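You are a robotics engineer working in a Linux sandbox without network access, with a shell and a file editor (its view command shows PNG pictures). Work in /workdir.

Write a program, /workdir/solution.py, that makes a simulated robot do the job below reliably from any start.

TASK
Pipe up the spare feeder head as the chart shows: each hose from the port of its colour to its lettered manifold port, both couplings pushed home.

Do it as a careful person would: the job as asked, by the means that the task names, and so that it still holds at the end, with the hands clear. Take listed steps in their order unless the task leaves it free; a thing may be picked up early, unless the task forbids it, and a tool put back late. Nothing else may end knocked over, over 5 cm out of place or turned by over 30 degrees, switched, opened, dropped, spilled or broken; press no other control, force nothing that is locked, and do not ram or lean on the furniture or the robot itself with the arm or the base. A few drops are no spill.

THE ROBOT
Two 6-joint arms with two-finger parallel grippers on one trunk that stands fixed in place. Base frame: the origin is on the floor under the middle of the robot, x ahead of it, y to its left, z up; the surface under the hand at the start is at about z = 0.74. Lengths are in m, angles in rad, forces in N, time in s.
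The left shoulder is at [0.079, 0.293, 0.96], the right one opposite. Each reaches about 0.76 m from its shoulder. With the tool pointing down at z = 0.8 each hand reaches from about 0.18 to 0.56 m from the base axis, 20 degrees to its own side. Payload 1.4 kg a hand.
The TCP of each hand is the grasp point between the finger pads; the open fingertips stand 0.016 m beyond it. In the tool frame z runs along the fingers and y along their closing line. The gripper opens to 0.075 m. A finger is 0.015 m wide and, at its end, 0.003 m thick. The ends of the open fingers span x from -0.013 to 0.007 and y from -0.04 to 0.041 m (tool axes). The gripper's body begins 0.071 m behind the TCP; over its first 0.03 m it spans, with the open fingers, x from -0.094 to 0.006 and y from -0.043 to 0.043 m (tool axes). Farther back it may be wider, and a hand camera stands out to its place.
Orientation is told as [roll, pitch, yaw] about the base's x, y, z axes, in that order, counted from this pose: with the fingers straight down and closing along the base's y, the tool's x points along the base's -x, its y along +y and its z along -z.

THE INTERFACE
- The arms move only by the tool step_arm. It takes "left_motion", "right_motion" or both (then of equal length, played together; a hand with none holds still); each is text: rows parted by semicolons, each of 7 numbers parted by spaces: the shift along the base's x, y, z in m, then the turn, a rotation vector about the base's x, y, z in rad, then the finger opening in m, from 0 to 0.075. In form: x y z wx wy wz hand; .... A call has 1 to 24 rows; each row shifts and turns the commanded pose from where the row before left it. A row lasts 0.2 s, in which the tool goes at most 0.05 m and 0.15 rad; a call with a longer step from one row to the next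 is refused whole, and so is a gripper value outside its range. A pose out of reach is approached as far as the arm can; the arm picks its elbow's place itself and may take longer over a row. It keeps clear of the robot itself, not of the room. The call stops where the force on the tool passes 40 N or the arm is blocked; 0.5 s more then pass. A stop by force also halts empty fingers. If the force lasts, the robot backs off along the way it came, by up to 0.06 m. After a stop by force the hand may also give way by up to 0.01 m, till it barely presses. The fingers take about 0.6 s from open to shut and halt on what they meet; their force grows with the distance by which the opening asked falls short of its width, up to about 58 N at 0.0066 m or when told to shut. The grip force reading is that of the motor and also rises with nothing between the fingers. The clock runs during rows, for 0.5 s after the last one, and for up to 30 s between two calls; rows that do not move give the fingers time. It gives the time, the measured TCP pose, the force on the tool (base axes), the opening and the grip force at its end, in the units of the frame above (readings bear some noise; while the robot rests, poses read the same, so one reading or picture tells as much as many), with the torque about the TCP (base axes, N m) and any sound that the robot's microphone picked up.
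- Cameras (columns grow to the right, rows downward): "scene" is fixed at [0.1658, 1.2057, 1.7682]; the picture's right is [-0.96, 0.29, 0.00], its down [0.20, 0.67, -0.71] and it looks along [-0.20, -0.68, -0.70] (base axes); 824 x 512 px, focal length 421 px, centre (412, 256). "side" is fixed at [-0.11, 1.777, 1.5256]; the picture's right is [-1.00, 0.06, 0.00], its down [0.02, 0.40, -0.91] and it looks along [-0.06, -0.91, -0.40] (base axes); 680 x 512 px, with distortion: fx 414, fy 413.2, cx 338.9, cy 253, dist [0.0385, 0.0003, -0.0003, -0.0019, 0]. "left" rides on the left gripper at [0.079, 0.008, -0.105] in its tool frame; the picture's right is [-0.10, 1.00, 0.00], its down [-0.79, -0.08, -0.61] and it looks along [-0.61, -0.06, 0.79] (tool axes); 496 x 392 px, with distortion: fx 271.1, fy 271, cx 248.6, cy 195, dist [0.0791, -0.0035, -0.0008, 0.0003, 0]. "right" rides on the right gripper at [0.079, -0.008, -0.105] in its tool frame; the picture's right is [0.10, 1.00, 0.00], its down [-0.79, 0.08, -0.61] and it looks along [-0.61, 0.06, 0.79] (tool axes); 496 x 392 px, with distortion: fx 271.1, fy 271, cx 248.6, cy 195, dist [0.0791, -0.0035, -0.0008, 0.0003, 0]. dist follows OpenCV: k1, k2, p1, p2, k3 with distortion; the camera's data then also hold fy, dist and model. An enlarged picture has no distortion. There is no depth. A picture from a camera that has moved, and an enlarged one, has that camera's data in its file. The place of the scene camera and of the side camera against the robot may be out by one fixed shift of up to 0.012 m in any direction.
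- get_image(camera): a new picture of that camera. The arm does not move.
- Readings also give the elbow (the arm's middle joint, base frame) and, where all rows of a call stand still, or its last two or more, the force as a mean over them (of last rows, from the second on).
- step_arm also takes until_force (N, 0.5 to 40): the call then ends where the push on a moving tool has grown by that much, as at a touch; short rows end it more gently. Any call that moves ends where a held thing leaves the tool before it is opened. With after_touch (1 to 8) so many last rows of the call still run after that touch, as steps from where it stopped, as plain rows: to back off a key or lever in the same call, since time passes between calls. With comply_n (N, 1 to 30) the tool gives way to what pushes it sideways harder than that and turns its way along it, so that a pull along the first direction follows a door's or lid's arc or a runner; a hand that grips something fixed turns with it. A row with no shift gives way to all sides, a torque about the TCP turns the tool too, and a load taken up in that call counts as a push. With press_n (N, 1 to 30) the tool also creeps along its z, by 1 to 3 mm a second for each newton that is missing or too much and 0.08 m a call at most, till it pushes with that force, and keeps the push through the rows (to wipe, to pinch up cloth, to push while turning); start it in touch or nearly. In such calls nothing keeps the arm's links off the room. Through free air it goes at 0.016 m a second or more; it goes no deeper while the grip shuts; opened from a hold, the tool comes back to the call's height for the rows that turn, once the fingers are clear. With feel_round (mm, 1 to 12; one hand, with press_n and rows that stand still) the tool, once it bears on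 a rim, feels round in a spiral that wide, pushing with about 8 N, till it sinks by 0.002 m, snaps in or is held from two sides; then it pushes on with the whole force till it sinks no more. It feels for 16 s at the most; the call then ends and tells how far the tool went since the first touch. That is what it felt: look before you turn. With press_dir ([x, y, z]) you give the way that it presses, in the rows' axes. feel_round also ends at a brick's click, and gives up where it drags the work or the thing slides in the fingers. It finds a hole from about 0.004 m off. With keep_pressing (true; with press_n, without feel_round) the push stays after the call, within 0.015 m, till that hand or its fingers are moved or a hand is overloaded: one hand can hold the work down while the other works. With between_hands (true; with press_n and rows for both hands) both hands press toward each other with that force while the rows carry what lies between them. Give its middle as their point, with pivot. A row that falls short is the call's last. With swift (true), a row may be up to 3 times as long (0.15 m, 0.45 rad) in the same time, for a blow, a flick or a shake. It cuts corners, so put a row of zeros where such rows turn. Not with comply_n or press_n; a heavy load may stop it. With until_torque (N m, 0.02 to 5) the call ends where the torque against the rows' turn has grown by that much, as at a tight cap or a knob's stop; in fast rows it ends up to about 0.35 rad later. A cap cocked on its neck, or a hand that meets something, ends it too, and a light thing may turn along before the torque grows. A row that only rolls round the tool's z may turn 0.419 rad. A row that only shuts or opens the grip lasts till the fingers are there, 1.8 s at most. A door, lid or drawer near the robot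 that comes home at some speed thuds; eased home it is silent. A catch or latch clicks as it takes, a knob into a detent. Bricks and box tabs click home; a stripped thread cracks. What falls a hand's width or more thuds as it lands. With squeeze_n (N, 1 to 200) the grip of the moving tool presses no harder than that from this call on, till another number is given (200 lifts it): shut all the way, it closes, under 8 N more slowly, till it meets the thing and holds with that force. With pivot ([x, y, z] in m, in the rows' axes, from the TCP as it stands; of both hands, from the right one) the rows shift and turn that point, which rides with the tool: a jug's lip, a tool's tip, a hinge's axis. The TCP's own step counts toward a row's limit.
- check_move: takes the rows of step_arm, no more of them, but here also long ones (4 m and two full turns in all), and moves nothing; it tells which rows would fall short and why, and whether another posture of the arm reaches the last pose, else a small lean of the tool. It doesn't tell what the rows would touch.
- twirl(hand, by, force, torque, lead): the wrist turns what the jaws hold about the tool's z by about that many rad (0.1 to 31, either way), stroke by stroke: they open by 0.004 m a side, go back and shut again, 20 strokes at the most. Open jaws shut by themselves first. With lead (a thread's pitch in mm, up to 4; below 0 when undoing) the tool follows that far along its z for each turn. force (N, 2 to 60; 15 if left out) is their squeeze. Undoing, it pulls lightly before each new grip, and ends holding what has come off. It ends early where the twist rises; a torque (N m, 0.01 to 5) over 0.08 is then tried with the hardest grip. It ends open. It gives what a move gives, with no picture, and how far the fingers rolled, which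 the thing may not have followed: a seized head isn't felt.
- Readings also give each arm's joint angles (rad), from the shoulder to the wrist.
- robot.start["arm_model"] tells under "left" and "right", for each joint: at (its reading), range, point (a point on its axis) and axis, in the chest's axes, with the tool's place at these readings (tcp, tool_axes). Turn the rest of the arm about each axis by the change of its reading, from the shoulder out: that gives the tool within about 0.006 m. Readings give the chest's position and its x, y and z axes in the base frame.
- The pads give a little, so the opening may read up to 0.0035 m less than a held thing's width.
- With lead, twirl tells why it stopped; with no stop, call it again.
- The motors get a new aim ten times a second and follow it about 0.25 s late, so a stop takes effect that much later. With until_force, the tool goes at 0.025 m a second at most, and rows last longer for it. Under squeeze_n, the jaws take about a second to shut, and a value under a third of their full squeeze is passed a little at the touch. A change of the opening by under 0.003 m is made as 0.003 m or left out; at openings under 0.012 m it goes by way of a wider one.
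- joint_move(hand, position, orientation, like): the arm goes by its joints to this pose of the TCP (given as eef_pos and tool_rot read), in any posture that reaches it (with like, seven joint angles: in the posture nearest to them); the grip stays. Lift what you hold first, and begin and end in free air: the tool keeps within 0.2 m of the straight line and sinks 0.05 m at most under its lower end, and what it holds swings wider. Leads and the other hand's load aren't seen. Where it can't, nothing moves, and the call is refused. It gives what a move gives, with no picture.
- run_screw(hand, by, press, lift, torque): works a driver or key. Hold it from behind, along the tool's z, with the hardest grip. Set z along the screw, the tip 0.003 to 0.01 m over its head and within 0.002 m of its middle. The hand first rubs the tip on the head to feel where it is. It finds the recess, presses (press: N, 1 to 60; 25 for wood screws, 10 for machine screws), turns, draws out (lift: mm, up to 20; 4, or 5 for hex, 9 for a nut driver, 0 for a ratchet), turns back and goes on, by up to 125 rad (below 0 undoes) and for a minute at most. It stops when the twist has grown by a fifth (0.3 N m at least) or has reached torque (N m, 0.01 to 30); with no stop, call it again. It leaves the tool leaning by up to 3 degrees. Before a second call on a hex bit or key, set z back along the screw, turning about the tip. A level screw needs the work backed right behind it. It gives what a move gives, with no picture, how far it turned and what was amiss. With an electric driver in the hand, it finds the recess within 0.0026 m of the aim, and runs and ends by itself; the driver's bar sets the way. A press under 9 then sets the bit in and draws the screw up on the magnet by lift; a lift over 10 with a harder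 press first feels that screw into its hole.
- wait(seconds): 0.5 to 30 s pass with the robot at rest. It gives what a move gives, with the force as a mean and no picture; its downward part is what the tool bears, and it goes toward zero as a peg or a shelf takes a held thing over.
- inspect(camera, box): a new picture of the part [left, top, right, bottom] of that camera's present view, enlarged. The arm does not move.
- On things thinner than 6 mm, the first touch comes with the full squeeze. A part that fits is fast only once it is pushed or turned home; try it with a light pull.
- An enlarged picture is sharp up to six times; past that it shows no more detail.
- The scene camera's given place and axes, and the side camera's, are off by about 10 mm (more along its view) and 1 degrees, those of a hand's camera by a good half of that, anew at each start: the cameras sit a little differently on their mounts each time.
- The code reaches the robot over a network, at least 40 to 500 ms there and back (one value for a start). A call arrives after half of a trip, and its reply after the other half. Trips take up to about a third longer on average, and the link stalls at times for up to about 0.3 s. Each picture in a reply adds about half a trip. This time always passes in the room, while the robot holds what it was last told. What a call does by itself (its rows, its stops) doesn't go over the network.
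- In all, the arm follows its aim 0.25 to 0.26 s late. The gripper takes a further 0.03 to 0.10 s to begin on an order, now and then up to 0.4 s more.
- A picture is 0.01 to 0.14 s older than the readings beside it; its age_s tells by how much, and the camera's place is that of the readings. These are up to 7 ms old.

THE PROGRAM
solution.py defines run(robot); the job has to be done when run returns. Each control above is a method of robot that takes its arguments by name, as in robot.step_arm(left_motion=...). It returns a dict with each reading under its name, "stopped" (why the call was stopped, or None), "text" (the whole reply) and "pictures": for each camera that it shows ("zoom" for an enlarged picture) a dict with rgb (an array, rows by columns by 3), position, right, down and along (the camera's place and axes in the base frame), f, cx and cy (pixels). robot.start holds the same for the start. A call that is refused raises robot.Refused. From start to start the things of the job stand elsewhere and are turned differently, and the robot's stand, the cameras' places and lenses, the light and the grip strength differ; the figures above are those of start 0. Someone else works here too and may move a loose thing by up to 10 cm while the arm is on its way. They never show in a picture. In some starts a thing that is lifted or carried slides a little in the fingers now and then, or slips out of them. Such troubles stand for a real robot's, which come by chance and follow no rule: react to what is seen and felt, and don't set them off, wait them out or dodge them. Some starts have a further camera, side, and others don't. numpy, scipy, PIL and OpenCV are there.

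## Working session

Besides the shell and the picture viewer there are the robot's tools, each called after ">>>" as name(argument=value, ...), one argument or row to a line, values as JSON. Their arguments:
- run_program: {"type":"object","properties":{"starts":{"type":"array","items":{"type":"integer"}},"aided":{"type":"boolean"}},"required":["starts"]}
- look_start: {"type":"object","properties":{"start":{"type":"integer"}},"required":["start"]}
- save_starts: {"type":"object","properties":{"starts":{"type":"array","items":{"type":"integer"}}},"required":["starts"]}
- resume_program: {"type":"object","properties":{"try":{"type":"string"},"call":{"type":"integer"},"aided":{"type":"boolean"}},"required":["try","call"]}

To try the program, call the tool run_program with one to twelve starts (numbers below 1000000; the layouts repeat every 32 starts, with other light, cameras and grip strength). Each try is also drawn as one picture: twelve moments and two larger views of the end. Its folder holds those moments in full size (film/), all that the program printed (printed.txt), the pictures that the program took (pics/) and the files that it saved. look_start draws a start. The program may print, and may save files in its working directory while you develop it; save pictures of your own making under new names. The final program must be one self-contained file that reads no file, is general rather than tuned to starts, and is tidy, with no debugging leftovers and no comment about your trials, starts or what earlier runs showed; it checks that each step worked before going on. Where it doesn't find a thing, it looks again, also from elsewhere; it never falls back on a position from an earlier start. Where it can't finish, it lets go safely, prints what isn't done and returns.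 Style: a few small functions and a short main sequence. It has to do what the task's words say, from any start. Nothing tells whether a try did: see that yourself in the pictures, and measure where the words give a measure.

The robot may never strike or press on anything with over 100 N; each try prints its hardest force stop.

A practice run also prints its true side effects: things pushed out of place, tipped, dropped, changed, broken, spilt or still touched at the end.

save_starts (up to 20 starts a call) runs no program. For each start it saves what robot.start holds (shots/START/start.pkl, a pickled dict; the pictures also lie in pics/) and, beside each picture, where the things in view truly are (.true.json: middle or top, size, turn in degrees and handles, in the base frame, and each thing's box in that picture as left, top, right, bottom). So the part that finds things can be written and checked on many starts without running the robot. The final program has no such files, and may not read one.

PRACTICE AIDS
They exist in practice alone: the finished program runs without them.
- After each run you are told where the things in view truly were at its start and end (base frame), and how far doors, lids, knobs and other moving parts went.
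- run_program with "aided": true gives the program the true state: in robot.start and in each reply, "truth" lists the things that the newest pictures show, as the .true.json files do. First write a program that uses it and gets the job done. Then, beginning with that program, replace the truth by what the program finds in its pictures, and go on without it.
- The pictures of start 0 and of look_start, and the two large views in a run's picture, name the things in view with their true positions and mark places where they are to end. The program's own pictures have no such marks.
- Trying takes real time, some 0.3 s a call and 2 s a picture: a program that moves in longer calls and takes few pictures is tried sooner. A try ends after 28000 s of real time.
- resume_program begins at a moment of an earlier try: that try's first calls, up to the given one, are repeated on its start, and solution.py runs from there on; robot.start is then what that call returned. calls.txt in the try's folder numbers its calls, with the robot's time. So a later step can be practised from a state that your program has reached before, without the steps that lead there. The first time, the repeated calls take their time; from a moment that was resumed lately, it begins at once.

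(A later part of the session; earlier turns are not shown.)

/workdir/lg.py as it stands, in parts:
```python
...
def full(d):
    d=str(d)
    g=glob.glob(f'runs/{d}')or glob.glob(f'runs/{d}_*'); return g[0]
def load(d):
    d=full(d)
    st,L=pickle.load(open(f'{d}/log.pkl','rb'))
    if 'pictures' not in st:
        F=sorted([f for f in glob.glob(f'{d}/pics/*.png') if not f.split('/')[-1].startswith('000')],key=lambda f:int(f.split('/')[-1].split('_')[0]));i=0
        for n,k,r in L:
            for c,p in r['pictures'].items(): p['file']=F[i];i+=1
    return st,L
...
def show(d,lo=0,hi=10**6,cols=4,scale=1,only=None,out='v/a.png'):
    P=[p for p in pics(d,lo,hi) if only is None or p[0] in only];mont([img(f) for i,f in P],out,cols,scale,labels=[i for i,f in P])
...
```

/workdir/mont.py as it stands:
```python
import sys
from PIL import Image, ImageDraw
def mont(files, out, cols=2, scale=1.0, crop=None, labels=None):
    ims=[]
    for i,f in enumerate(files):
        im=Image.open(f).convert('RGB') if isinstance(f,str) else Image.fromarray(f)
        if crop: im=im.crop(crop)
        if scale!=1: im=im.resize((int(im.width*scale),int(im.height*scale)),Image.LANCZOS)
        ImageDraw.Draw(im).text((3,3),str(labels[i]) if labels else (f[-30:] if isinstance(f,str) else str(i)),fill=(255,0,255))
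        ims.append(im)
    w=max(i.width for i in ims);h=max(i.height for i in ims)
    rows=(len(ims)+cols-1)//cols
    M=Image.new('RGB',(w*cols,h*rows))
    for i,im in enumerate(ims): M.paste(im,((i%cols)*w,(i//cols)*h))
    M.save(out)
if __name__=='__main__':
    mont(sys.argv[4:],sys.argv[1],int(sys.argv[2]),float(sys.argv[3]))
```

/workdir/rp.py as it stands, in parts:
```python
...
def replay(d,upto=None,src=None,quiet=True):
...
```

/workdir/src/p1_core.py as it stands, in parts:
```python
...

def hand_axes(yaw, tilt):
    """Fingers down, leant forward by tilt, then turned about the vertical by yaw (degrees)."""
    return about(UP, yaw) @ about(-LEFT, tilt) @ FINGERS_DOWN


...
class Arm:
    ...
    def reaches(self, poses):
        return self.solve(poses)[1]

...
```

View /workdir/runs/024_start0/film.png

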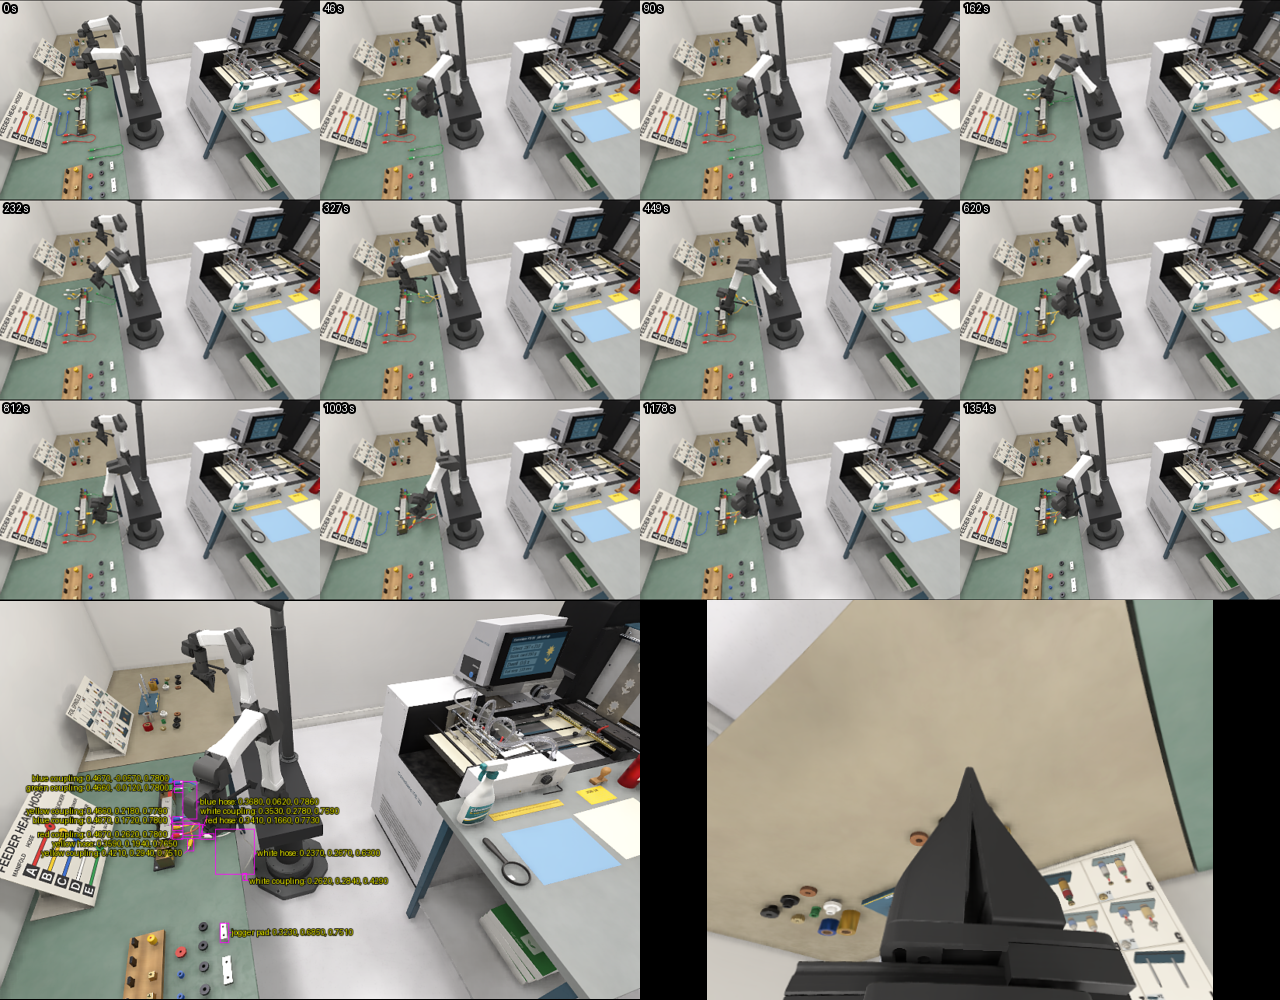

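```bash
cd /workdir && tail -1 runs/024_start0/dbg.txt; grep -v -e "cand" -e " push " -e sighting runs/024_start0/dbg.txt | cut -c1-200 | sed -n '121,230p' | grep -v " at \["; python - <<'E'
from lg import *
st,L=load('024')
last=None
for i,(n,k,r) in enumerate(L):
    T=[t for t in r.get('truth') or [] if 'green coupling' in t['name']]
    s=str([tuple(np.round(t['centre'],2)) for t in T])
    if len(T)==2 and s!=last: print(i+1,[t['centre'] for t in T]); last=s
    if r.get('stopped'): print(i+1,'stopped',r['stopped'][:80])
    if r.get('heard'): print(i+1,'heard',r['heard'])
E
```

```text
[624] real 2324 cpu 75
[376] down [-0.5  0.5 -0.2  0.1  0.1  0.1] [-11.   -2.8  32. ] None
[377] picked 0.0309 [([0.351, 0.33, 0.759], 145.0, 112), ([0.261, 0.333, 0.428], -66.0, 6)]
[377] spot [0.3423 0.2764 0.7562] 0.0
[386] down [ 0.  -0.7  0.3  0.   0.3 -0.2] [-2.7 -0.1 21.2] None
[387] picked 0.005 [([0.35, 0.286, 0.758], 154.0, 110), ([0.259, 0.282, 0.429], -60.0, 6)]
[387] spot [0.322  0.3266 0.7562] 0.0
[396] down [-0.3 -0.3  0.1  0.   0.   0. ] [-8.6 -1.4 23.8] None
[397] picked 0.0168 [([0.369, 0.331, 0.758], 142.0, 110), ([0.271, 0.321, 0.439], -67.0, 6)]
[400] sight fit 0.31 ring 0.73 hold [-0.4 -0.8 -3.3 -0.1  1.5 -1.1] port [ 0.   0.8 -1.2] 
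[400] spot [0.3423 0.2764 0.7562] 0.0
[409] down [-0.4 -0.1 -0.5 -0.2  0.2 -0.1] [-5.4 -1.7  5.4] None
[410] picked 0.016 [([0.629, 0.418, 0.748], -1.0, 90), ([0.628, 0.357, 0.748], -2.0, 90)]
[414] sight fit 0.64 ring 0.76 hold [ 2.6 -0.3 -0.2 -0.1 -0.6  0.5] port [ 0.   1.7 -1.1] 
[422] eased [-0.7  0.1 -0.6] 
[425] sight fit 0.64 ring 0.77 hold [ 2.6 -0.  -0.2 -0.3 -0.6  0.5] port [ 0.   1.5 -1.1] 
[433] eased [-0.4  0.2 -0.2] 
[436] sight fit 0.64 ring 0.77 hold [ 2.9 -0.4 -0.4 -0.2 -0.5  0.6] port [ 0.   1.7 -1.1] 
[449] eased [-2.8 -0.6  7.4] 
[453] gap red 2 
[455] find red left [0.616 0.35  0.74 ] 0 None
[457] find red left [0.6112 0.5041 0.7399] 0 None
[459] find red left [0.6283 0.1639 0.7399] 0 None
[461] find red left [0.4314 0.5256 0.7399] 0 None
[465] close None
[469] close None
[473] close None
[479] down [-0.5 -0.   0.5 -0.5  0.2  0.1] [-14.4   2.6  31.3] None
[480] picked 0.0053 [([0.467, 0.262, 0.78], 0.0, 90), ([0.457, 0.349, 0.749], 43.0, 90)]
[480] spot [0.2901 0.0794 0.7572] 10.246263315929653
[490] down [-0.7 -0.2  1.  -0.   0.  -0.3] [-5.7  6.9 19.5] None
[491] picked 0.0162 [([0.467, 0.262, 0.78], 1.0, 90), ([0.368, 0.026, 0.753], 107.0, 67)]
[494] sight fit 0.51 ring 0.70 hold [  1.1  -0.8  -5.    0.5 -13.    0.2] port [-0.  -0.3  1.7] 
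[494] spot [0.3904 0.051  0.7562] 0.0
[499] find red left [0.4238 0.0406 0.74  ] 0 None
[501] find red left [0.3569 0.0063 0.7399] 0 None
[503] find red left [0.359  0.2463 0.7399] 0 None
[505] find red left [0.6283 0.1639 0.7399] 0 None
[512] close None
[514] find red left [0.3475 0.0153 0.748 ] 0 None
[520] down [ 0.6  1.1  3.8  0.3 -0.1 -0.1] [-2.3  2.2 20.7] None
[521] picked 0.0042 [([0.467, 0.262, 0.78], 1.0, 90), ([0.369, 0.025, 0.754], 70.0, 65)]
[521] spot [0.3699 0.0762 0.7562] 1.4210854715202004e-14
[526] find red left [0.4342 0.0699 0.74  ] 0 None
[528] find red left [0.3569 0.0063 0.7399] 0 None
[530] find red left [0.359  0.2463 0.7399] 0 None
[532] find red left [0.6283 0.1639 0.7399] 0 None
[538] close None
[540] find red left [0.3446 0.0244 0.748 ] 0 None
[542] find red left [0.3569 0.0063 0.7399] 0 None
[544] find red left [0.359  0.2463 0.7399] 0 None
[550] close None
[556] down [ 0.4 -1.3  1.2 -0.1 -0.2 -0.2] [1.2 0.2 6.8] None
[557] picked 0.0166 [([0.695, 0.124, 0.748], 269.0, 90), ([0.634, 0.125, 0.749], 269.0, 90)]
[562] sight fit 0.56 ring 0.76 hold [ 0.5 -0.4  1.1  1.3 -0.4  1. ] port [ 0.   1.2 -0.4] 
[577] eased [-3.2  0.4  4.9] 
[581] gap blue 4 
[583] find blue left [0.6843 0.1174 0.74  ] 0 None
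[585] find blue left [0.6283 0.1639 0.7399] 0 None
[588] find blue right [ 0.6051 -0.2059  0.7399] 0 None
[591] find blue left [0.3569 0.0063 0.7399] 0 None
[597] down [ 0.2  0.7  0.4  0.7  0.1 -0.4] [-3.7 -3.9 20.7] None
[598] picked 0.0164 [([0.324, 0.356, 0.75], 67.0, 88), ([0.467, 0.172, 0.78], 0.0, 89)]
[602] sight fit 0.69 ring 0.83 hold [ 5.2 -0.4 -3.1  1.5 -2.6  0.3] port [-0.  -0.8  1.7] 
[618] eased [-1.4  2.4  1.7] 
[622] gap blue 9 
[624] real 2324 cpu 75
1 [[0.452, 0.591, 0.748], [0.447, 0.531, 0.748]]
58 [[0.454, 0.597, 0.749], [0.447, 0.531, 0.748]]
59 [[0.393, 0.186, 0.831], [0.393, 0.234, 0.749]]
60 [[0.405, 0.081, 0.776], [0.408, 0.103, 0.748]]
61 [[0.422, 0.081, 0.778], [0.411, 0.101, 0.748]]
63 [[0.447, 0.081, 0.779], [0.438, 0.09, 0.748]]
65 [[0.454, 0.082, 0.778], [0.448, 0.086, 0.748]]
67 [[0.455, 0.082, 0.779], [0.448, 0.086, 0.748]]
68 [[0.456, 0.082, 0.78], [0.451, 0.085, 0.748]]
74 [[0.467, 0.082, 0.78], [0.454, 0.084, 0.748]]
74 heard snap
97 [[0.465, 0.083, 0.78], [0.392, 0.006, 0.749]]
98 [[0.465, 0.083, 0.78], [0.395, -0.04, 0.748]]
107 [[0.465, 0.083, 0.78], [0.403, -0.011, 0.773]]
108 [[0.465, 0.083, 0.78], [0.417, -0.012, 0.778]]
110 [[0.465, 0.083, 0.78], [0.447, -0.013, 0.778]]
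114 [[0.465, 0.083, 0.78], [0.456, -0.012, 0.78]]
123 [[0.465, 0.083, 0.78], [0.467, -0.012, 0.78]]
123 heard snap
175 [[0.464, 0.086, 0.78], [0.467, -0.011, 0.78]]
182 [[0.464, 0.085, 0.78], [0.467, -0.011, 0.78]]
185 [[0.464, 0.086, 0.78], [0.467, -0.011, 0.78]]
207 [[0.464, 0.085, 0.78], [0.467, -0.011, 0.78]]
213 [[0.464, 0.086, 0.78], [0.467, -0.011, 0.78]]
219 [[0.464, 0.085, 0.78], [0.467, -0.011, 0.78]]
228 [[0.464, 0.086, 0.78], [0.467, -0.011, 0.78]]
235 heard snap
237 [[0.464, 0.085, 0.78], [0.467, -0.011, 0.78]]
238 [[0.464, 0.086, 0.782], [0.467, -0.011, 0.78]]
241 [[0.459, 0.08, 0.782], [0.466, -0.013, 0.781]]
245 [[0.371, 0.021, 0.817], [0.466, -0.013, 0.781]]
245 heard pop
247 [[0.338, 0.035, 0.84], [0.466, -0.012, 0.781]]
249 [[0.352, -0.008, 0.748], [0.466, -0.012, 0.78]]
254 [[0.339, -0.008, 0.748], [0.466, -0.012, 0.78]]
354 stopped stopped in row 1 (left hand): the force on the tool passed its limit at 40 N (th
364 stopped stopped in row 1 (left hand): the force on the tool passed its limit at 40 N (th
377 stopped stopped in row 1 (left hand): the force on the tool passed its limit at 40 N (th
448 heard snap
491 [[0.332, -0.009, 0.748], [0.466, -0.013, 0.78]]
492 [[0.363, -0.046, 0.749], [0.466, -0.013, 0.779]]
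493 [[0.375, -0.056, 0.749], [0.466, -0.013, 0.779]]
495 [[0.399, -0.037, 0.748], [0.466, -0.012, 0.779]]
496 [[0.396, -0.034, 0.748], [0.466, -0.013, 0.779]]
497 [[0.394, -0.018, 0.75], [0.466, -0.012, 0.78]]
520 [[0.395, -0.017, 0.749], [0.466, -0.012, 0.78]]
522 [[0.387, -0.024, 0.75], [0.466, -0.012, 0.78]]
571 [[0.387, -0.026, 0.749], [0.466, -0.012, 0.78]]
576 heard snap
617 heard snap
```

```bash
cd /workdir && python lg.py 024 76 156 6 0.55; grep " push " runs/024_start0/dbg.txt | cut -c1-120 | head -42
```

```text
[65] push 0 tip [-1.7  0.3 -0.3] depth -1.7 [-2.1  1.4  0.2] None False 
[66] push 0 tip [-1.5  0.4 -0.2] depth -1.5 [-2.   0.7  0.7] None False 
[67] push 3 tip [-0.   1.   0.5] depth -0.8 [-6.5  2.5  2.4] None False 
[68] push 6 tip [2.6 1.3 1.8] depth 1.0 [-4.6  0.3 -0.3] None False 
[69] push 6 tip [3.3 1.2 2.1] depth 1.7 [-5.8  2.3 -0.3] None False 
[70] push 9 tip [8.  1.4 2.8] depth 5.6 [-8.   3.  -1.7] None False 
[71] push 9 tip [8.8 1.7 2.6] depth 6.4 [-11.2   0.3   0.9] None False 
[72] push 12 tip [10.2  2.   2.9] depth 7.0 [-13.4   1.8  -1. ] None False 
[73] push 15 tip [11.5  2.8  3.1] depth 7.5 [-16.4   1.6   1. ] None False 
[74] push 19 tip [15.6  2.1  3.9] depth 11.6 [-13.2   1.    1.2] None True 
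[112] push 0 tip [-1.2  0.7  0.1] depth -1.2 [-0.9  1.   0.1] None False 
[113] push 0 tip [-0.7  0.8  0.1] depth -0.7 [-1.2  1.5 -0.1] None False 
[114] push 3 tip [2.3 1.1 1.5] depth 1.4 [-3.9  2.  -0.1] None False 
[115] push 3 tip [3.1 1.2 1.8] depth 2.3 [-4.8  2.1  0.7] None False 
[116] push 6 tip [5.3 1.8 2. ] depth 3.7 [-7.8  1.4  1.7] None False 
[117] push 6 tip [5.6 1.9 2.2] depth 4.0 [-7.3  2.3  0.5] None False 
[118] push 9 tip [9.1 2.1 2.3] depth 6.7 [-9.   3.5  0.1] None False 
[119] push 9 tip [9.6 2.2 2.8] depth 7.1 [-9.8  2.1 -1.2] None False 
[120] push 12 tip [11.8  2.7  3.4] depth 8.5 [-10.7  -1.7   3.7] None False 
[121] push 12 tip [11.8  2.9  3.1] depth 8.6 [-14.1   1.8   0.8] None False 
[122] push 15 tip [13.   3.4  3.9] depth 8.9 [-14.3   0.3   1.1] None False 
[123] push 19 tip [16.7  2.8  4.1] depth 12.7 [-11.6  -1.1   3.4] None True 
[162] push 0 tip [-3.2 -1.1 -0.6] depth -3.2 [-3.1 -4.9 -0.1] None False 
[163] push 0 tip [-2.2 -1.  -1.4] depth -2.2 [-3.9 -4.8  0.2] None False 
[164] push 3 tip [-1.2 -0.5 -1.7] depth -2.1 [-6.9 -5.1  0.3] None False 
[165] push 6 tip [-0.3 -0.5 -1.6] depth -1.9 [-10.5  -3.5   1.3] None False 
[166] push 9 tip [ 0.8  0.2 -1.1] depth -1.6 [-15.9  -3.7   3.8] None False 
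[167] push 12 tip [ 1.7  0.1 -0.1] depth -1.6 [-16.   -5.   -2.7] None False 
[174] push 0 tip [-3.6 -1.6 -2.9] depth -3.6 [-4.  -5.  -0.2] None False 
[175] push 0 tip [-2.4 -1.7 -3.1] depth -2.4 [-3.8 -6.3 -0.3] None False 
[176] push 0 tip [-2.  -1.7 -3.5] depth -2.0 [-4.5 -5.5 -0.6] None False 
[177] push 3 tip [-1.2 -1.6 -3.4] depth -2.0 [-7.1 -4.5  0.3] None False 
[178] push 6 tip [-0.4 -1.3 -3.3] depth -2.0 [-12.2  -5.1   1.8] None False 
[179] push 9 tip [ 0.4 -1.1 -3. ] depth -2.0 [-12.4  -4.4   4.1] None False 
[180] push 12 tip [ 1.6 -0.9 -1.7] depth -1.7 [-14.4  -5.1   0.7] None False 
[187] push 0 tip [-3.2 -1.  -0.1] depth -3.2 [-4.1 -6.2  0.4] None False 
[188] push 0 tip [-2.2 -1.1 -0.2] depth -2.2 [-4.8 -6.4 -0.5] None False 
[189] push 0 tip [-1.8 -1.  -1. ] depth -1.8 [-3.4 -6.5  0.4] None False 
[190] push 3 tip [-1.1 -0.7 -1.2] depth -1.9 [-6.6 -6.3 -1.5] None False 
[191] push 6 tip [-0.2 -0.8 -1.1] depth -1.8 [-8.8 -4.8  1. ] None False 
[192] push 9 tip [ 0.7 -0.7 -0.5] depth -1.7 [-10.9  -5.5   0.8] None False 
[193] push 12 tip [ 1.8 -0.4 -0. ] depth -1.4 [-15.7  -4.4   0.3] None False 
```

View /workdir/v/a.png

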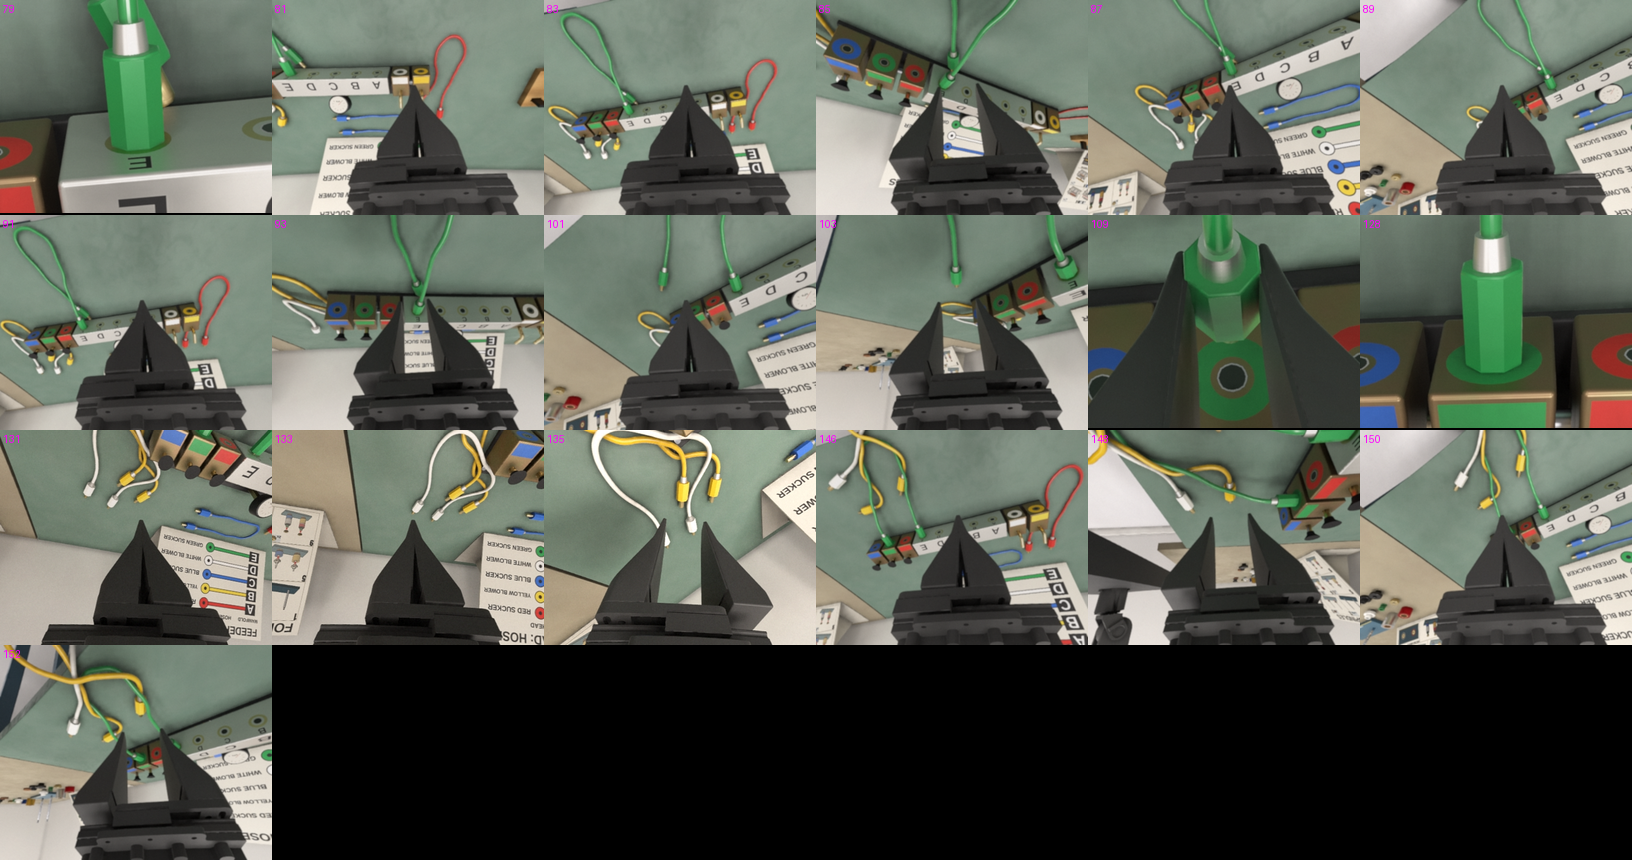

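```bash
cd /workdir && ls runs/024_start0/film; python - <<'E'
from lg import *
st,L=load('024')
for i in list(range(137,146))+[153,155,156,157,158,238,239,241,243,245,247,249]:
    n,k,r=L[i-1]
    if n!='step_arm': continue
    s='left' if 'left_motion' in k else 'right'
    T=[(t['name'][0],np.round(t['centre'],2).tolist()) for t in r.get('truth') or [] if t['name'].split()[0] in('yellow','white','green') and 'hose' in t['name']]
    print(i,round(r['time']),s,np.round(r[s+'_eef_pos'],3),np.round(r[s+'_tool_rot'],2),r[s+'_force'],r[s+'_width'],T)
show('024',only=[148,152,159,240,242,244,246,248,250],cols=5,scale=0.7)
E
```

```text
00_0s.png
01_46s.png
02_90s.png
03_162s.png
04_232s.png
05_327s.png
06_449s.png
07_620s.png
08_812s.png
09_1003s.png
10_1178s.png
11_1354s.png
137 301 right [ 0.599 -0.09   0.77 ] [ 0.46  0.01 -0.69] [1.7, -0.1, 3.9] 0.0338 [('g', [0.34, 0.04, 0.76]), ('y', [0.52, -0.09, 0.75]), ('w', [0.57, -0.11, 0.75])]
138 302 right [ 0.6   -0.09   0.769] [ 0.47  0.01 -0.69] [1.9, 0.9, 3.4] 0.0168 [('g', [0.34, 0.04, 0.76]), ('y', [0.52, -0.09, 0.75]), ('w', [0.57, -0.11, 0.75])]
139 308 right [0.337 0.106 0.865] [ 0.44 -0.01 -0.1 ] [-2.0, -2.4, -0.9] 0.0168 [('g', [0.35, 0.05, 0.76]), ('y', [0.28, 0.04, 0.78]), ('w', [0.28, 0.08, 0.67])]
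140 312 right [0.352 0.214 0.776] [ 0.45  0.02 -0.1 ] [-1.7, -2.8, 5.1] 0.0168 [('g', [0.35, 0.06, 0.76]), ('y', [0.3, 0.1, 0.77]), ('w', [0.25, 0.07, 0.66])]
141 313 right [0.353 0.217 0.777] [ 0.46  0.01 -0.1 ] [-2.5, -3.0, 4.7] 0.0328 [('g', [0.35, 0.05, 0.76]), ('y', [0.28, 0.05, 0.75]), ('w', [0.24, 0.06, 0.64])]
142 315 right [0.354 0.215 0.843] [ 0.46  0.   -0.1 ] [-1.9, -3.2, -0.7] 0.0328 [('g', [0.35, 0.05, 0.76]), ('y', [0.28, 0.05, 0.75]), ('w', [0.25, 0.06, 0.64])]
143 321 right [ 0.295 -0.465  1.001] [ 0.04 -0.19 -0.75] [1.1, -0.6, -0.4] 0.0328 [('g', [0.35, 0.05, 0.76]), ('y', [0.28, 0.05, 0.75]), ('w', [0.26, 0.07, 0.64])]
144 323 right [ 0.233 -0.486  1.   ] [ 0.   -0.17 -0.82] [0.5, -0.8, 1.1] 0.0328 [('g', [0.35, 0.05, 0.76]), ('y', [0.28, 0.05, 0.75]), ('w', [0.26, 0.07, 0.64])]
145 327 left [0.347 0.206 0.975] [ 0.02 -0.05 -0.23] [-0.6, -0.3, -0.1] 0.0 [('g', [0.35, 0.05, 0.76]), ('y', [0.28, 0.05, 0.75]), ('w', [0.26, 0.07, 0.64])]
153 346 left [0.34  0.082 0.786] [ 0.05 -0.57 -0.67] [-0.1, 0.1, -0.1] 0.034 [('g', [0.35, 0.05, 0.76]), ('y', [0.28, 0.05, 0.75]), ('w', [0.26, 0.07, 0.64])]
155 350 left [0.341 0.08  0.763] [ 0.05 -0.57 -0.67] [-7.1, 5.2, 23.4] 0.016 [('g', [0.35, 0.05, 0.76]), ('y', [0.28, 0.05, 0.75]), ('w', [0.25, 0.06, 0.64])]
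156 356 left [0.39  0.203 0.796] [-0.02 -0.56 -0.03] [-1.1, -1.7, -0.3] 0.016 [('g', [0.4, 0.11, 0.79]), ('y', [0.31, 0.12, 0.77]), ('w', [0.25, 0.12, 0.66])]
157 357 left [0.39  0.204 0.79 ] [-0.01 -0.56 -0.04] [-1.6, -3.4, -0.2] 0.016 [('g', [0.4, 0.11, 0.79]), ('y', [0.31, 0.12, 0.77]), ('w', [0.25, 0.12, 0.66])]
158 359 left [0.406 0.209 0.792] [ 0.02 -0.57 -0.04] [-1.5, -4.0, -0.6] 0.016 [('g', [0.4, 0.12, 0.79]), ('y', [0.32, 0.12, 0.78]), ('w', [0.25, 0.12, 0.66])]
238 485 left [0.444 0.212 0.858] [ 0.03 -0.51 -0.06] [-3.2, -7.8, -6.2] 0.0325 [('g', [0.43, 0.12, 0.82]), ('y', [0.34, 0.14, 0.77]), ('w', [0.25, 0.14, 0.67])]
239 488 left [0.472 0.193 0.873] [-0.06 -0.01 -0.02] [-8.3, -12.3, -9.2] 0.004 [('g', [0.44, 0.11, 0.83]), ('y', [0.34, 0.14, 0.77]), ('w', [0.25, 0.14, 0.67])]
241 491 left [0.397 0.012 0.901] [ 0.2  -0.15 -0.55] [1.3, -1.0, 0.7] 0.004 [('g', [0.39, 0.03, 0.84]), ('y', [0.34, 0.14, 0.77]), ('w', [0.25, 0.14, 0.67])]
243 496 left [0.362 0.054 0.859] [ 0.06 -0.56 -1.1 ] [0.4, 0.1, 1.7] 0.034 [('g', [0.37, 0.05, 0.82]), ('y', [0.34, 0.14, 0.77]), ('w', [0.25, 0.14, 0.67])]
245 501 left [0.371 0.003 0.945] [ 0.01 -0.06 -0.49] [-1.4, 1.7, 0.0] 0.0036 [('g', [0.37, 0.01, 0.88]), ('y', [0.34, 0.14, 0.77]), ('w', [0.25, 0.14, 0.67])]
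247 504 left [0.336 0.018 0.969] [ 0.02 -0.07 -0.51] [3.1, -1.6, -3.4] 0.0036 [('g', [0.36, 0.02, 0.9]), ('y', [0.35, 0.14, 0.77]), ('w', [0.25, 0.14, 0.67])]
249 510 left [0.348 0.018 0.863] [-0.01 -0.54  0.26] [0.1, 0.3, 0.9] 0.0336 [('g', [0.32, 0.05, 0.75]), ('y', [0.35, 0.14, 0.77]), ('w', [0.25, 0.14, 0.68])]
```

View /workdir/v/a.png

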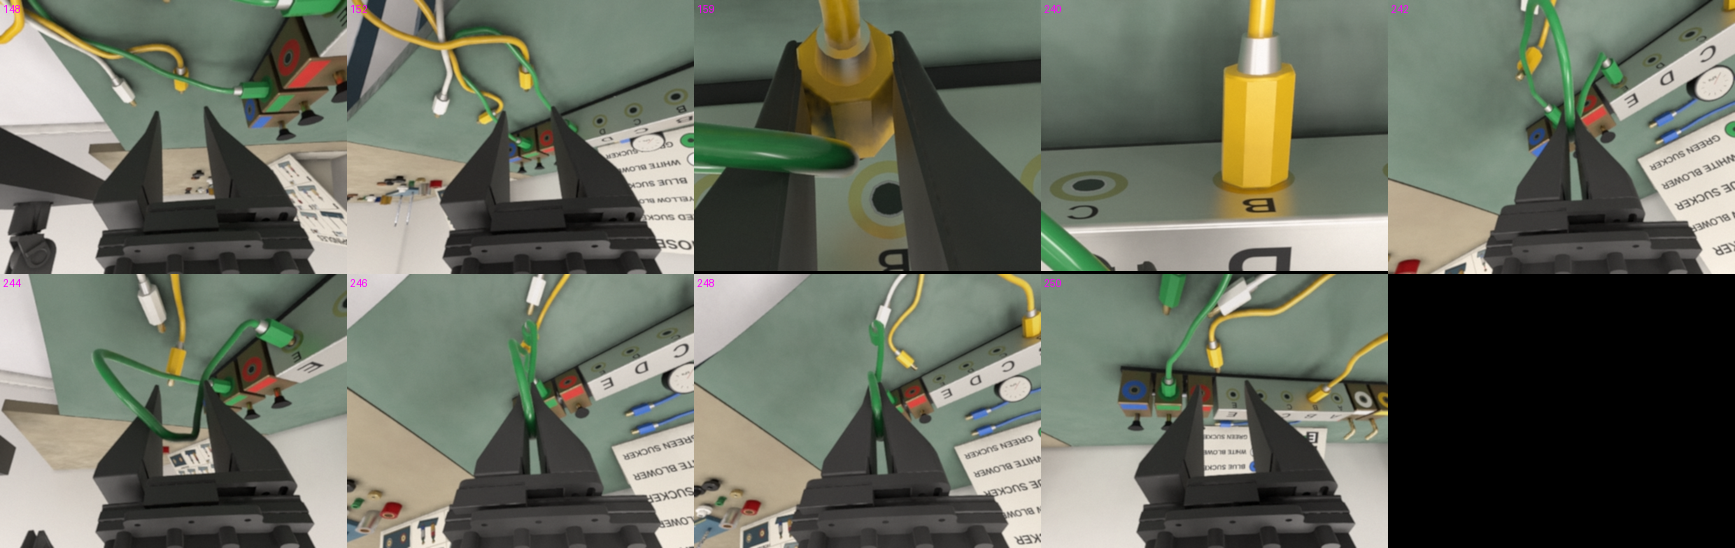

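```bash
cd /workdir
cat off.py; ls shots/0 shots/0/pics; python - <<'E'
import json,glob,numpy as np,cv2
from mont import mont
COL=dict(red=(220,0,0),green=(0,160,0),blue=(0,0,255),yellow=(220,180,0),white=(110,110,110))
ims=[]
for s in range(32):
    T={}
    for f in glob.glob(f'shots/{s}/**/*.true.json',recursive=True):
        j=json.load(open(f)); j=j if isinstance(j,list) else j.get('things',j)
        for t in j: T[(t['name'],tuple(t['centre']))]=t
    if s==0: print([(t['name'],t['centre'],t.get('size')) for t in T.values()][:40])
E
```

```text
import pickle,numpy as np,cv2,glob,time,types
from mont import mont
np.set_printoptions(precision=3,suppress=True,linewidth=200)
def code(): return ''.join(open(f).read() for f in sorted(glob.glob('src/p*.py')))
def dbg(*a): pass
def mk(G,v):
    s=G['Shot'].__new__(G['Shot']);s.__dict__.update(v);s.rgb=np.float32(s.rgb);s.arm=types.SimpleNamespace(side=v['side'],tint=v['tint']);return s
def data(G,d):
    head,S,tags,tr=pickle.load(open('v/e%d.pkl'%d,'rb'))
    return head,{n:mk(G,v) for n,v in S.items()},tags,tr
shots/0:
pics
start.pkl

shots/0/pics:
000_left.json
000_left.png
000_left.true.json
000_right.json
000_right.png
000_right.true.json
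000_scene.json
000_scene.png
000_scene.true.json
000_side.json
000_side.png
000_side.true.json
[('green hose', [0.326, 0.572, 0.744], None), ('green coupling', [0.452, 0.591, 0.748], [0.017, 0.017, 0.05]), ('green coupling', [0.447, 0.531, 0.748], [0.017, 0.017, 0.05]), ('red hose', [0.51, 0.415, 0.744], None), ('red coupling', [0.629, 0.417, 0.748], [0.017, 0.017, 0.05]), ('red coupling', [0.628, 0.357, 0.748], [0.017, 0.017, 0.05]), ('blue hose', [0.667, 0.249, 0.744], None), ('blue coupling', [0.695, 0.124, 0.748], [0.017, 0.017, 0.05]), ('blue coupling', [0.635, 0.125, 0.748], [0.017, 0.017, 0.05]), ('yellow hose', [0.525, -0.094, 0.747], None), ('yellow coupling', [0.64, -0.045, 0.748], [0.017, 0.017, 0.05]), ('yellow coupling', [0.607, -0.096, 0.749], [0.017, 0.017, 0.05]), ('white hose', [0.567, -0.11, 0.752], None), ('white coupling', [0.68, -0.112, 0.748], [0.017, 0.017, 0.05]), ('white coupling', [0.663, -0.17, 0.748], [0.017, 0.017, 0.05]), ('end cone', [0.483, -0.605, 0.751], [0.042, 0.042, 0.022])]
```

```bash
cd /workdir && cat > lay.py <<'E'
import json,glob,numpy as np,cv2
from mont import mont
COL=dict(red=(220,0,0),green=(0,160,0),blue=(0,0,255),yellow=(220,180,0),white=(110,110,110))
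def truth(s):
    T={}
    for f in glob.glob(f'shots/{s}/**/*.true.json',recursive=True):
        j=json.load(open(f)); j=j if isinstance(j,list) else j.get('things',j)
        for t in j: T[(t['name'],tuple(t['centre']))]=t
    return list(T.values())
if __name__=='__main__':
    ims=[];Z=[]
    for s in range(32):
        im=np.full((190,330,3),255,np.uint8)
        px=lambda p:(int((0.8-p[1])*250),int((0.9-p[0])*250))
        cv2.line(im,px((0.23,1)),px((0.23,-1)),(0,0,0),1)
        for c,r in (((0.06,0.3),0.61),((0.06,-0.3),0.61)): cv2.circle(im,px(c),int(r*250),(220,220,220),1)
        T=truth(s);z={}
        for c,col in COL.items():
            C=[t for t in T if t['name']==c+' coupling'];H=[t for t in T if t['name']==c+' hose']
            z[c]=int(1000*H[0]['centre'][2]-744) if H else -1
            e=[]
            for t in C:
                a=np.radians(t['yaw']+90);d=np.array([np.cos(a),np.sin(a)]);p=np.array(t['centre'][:2])
                cv2.line(im,px(p+d*0.02),px(p-d*0.02),col,3);cv2.line(im,px(p),px(p-d*0.2),col,1);e.append(p-d*0.2)
            if len(e)==2: cv2.line(im,px(e[0]),px(e[1]),col,1)
        for t in T:
            if 'coupling' not in t['name'] and 'hose' not in t['name']: cv2.circle(im,px(t['centre']),4,(200,0,200),1)
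        cv2.putText(im,' '.join('%s%d'%(c[0],v) for c,v in z.items()),(40,185),0,0.45,(0,0,0),1)
        ims.append(im)
    mont(ims,'v/a.png',5,1,labels=list(range(32)))
E
python lay.py; python - <<'E'
import sys; sys.path.insert(0,'/workdir')
from rp import *
G,S,keep,L=replay('024',2)
A=keep['Job'].arms[0]
for tilt in (30,45,60,75,90):
  for xy in ((0.35,0.3),(0.42,0.2),(0.42,0.0),(0.40,-0.15),(0.6,0.3)):
    zs=np.arange(0.9,1.5,0.01)
    ok=A.reaches(G['frame'](np.c_[np.tile(xy,(len(zs),1)),zs],G['hand_axes'](np.degrees(np.arctan2(xy[1]-0.3,xy[0]-0.06))*0.7,tilt)))
    print(tilt,xy,(zs[ok].min().round(2),zs[ok].max().round(2)) if ok.any() else None,end=' | ')
  print()
print(A.low,A.high)
E
```

```text
30 (0.35, 0.3) (np.float64(0.9), np.float64(1.15)) | 30 (0.42, 0.2) (np.float64(0.9), np.float64(1.14)) | 30 (0.42, 0.0) (np.float64(0.9), np.float64(1.08)) | 30 (0.4, -0.15) (np.float64(0.9), np.float64(0.94)) | 30 (0.6, 0.3) (np.float64(0.9), np.float64(0.99)) | 
45 (0.35, 0.3) (np.float64(0.9), np.float64(1.22)) | 45 (0.42, 0.2) (np.float64(0.9), np.float64(1.21)) | 45 (0.42, 0.0) (np.float64(0.9), np.float64(1.16)) | 45 (0.4, -0.15) (np.float64(0.9), np.float64(1.06)) | 45 (0.6, 0.3) (np.float64(0.9), np.float64(1.1)) | 
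60 (0.35, 0.3) (np.float64(0.9), np.float64(1.3)) | 60 (0.42, 0.2) (np.float64(0.9), np.float64(1.28)) | 60 (0.42, 0.0) (np.float64(0.9), np.float64(1.23)) | 60 (0.4, -0.15) (np.float64(0.9), np.float64(1.16)) | 60 (0.6, 0.3) (np.float64(0.9), np.float64(1.19)) | 
75 (0.35, 0.3) (np.float64(0.95), np.float64(1.36)) | 75 (0.42, 0.2) (np.float64(0.9), np.float64(1.35)) | 75 (0.42, 0.0) (np.float64(0.9), np.float64(1.31)) | 75 (0.4, -0.15) (np.float64(0.9), np.float64(1.24)) | 75 (0.6, 0.3) (np.float64(0.9), np.float64(1.27)) | 
90 (0.35, 0.3) (np.float64(1.02), np.float64(1.42)) | 90 (0.42, 0.2) (np.float64(0.94), np.float64(1.41)) | 90 (0.42, 0.0) (np.float64(0.91), np.float64(1.38)) | 90 (0.4, -0.15) (np.float64(0.9), np.float64(1.32)) | 90 (0.6, 0.3) (np.float64(0.9), np.float64(1.34)) | 
[-2.5231 -1.4759  0.5    -1.4759  0.0949 -1.9995] [2.9594 1.9995 2.9943 1.4759 3.0467 1.9995]
```

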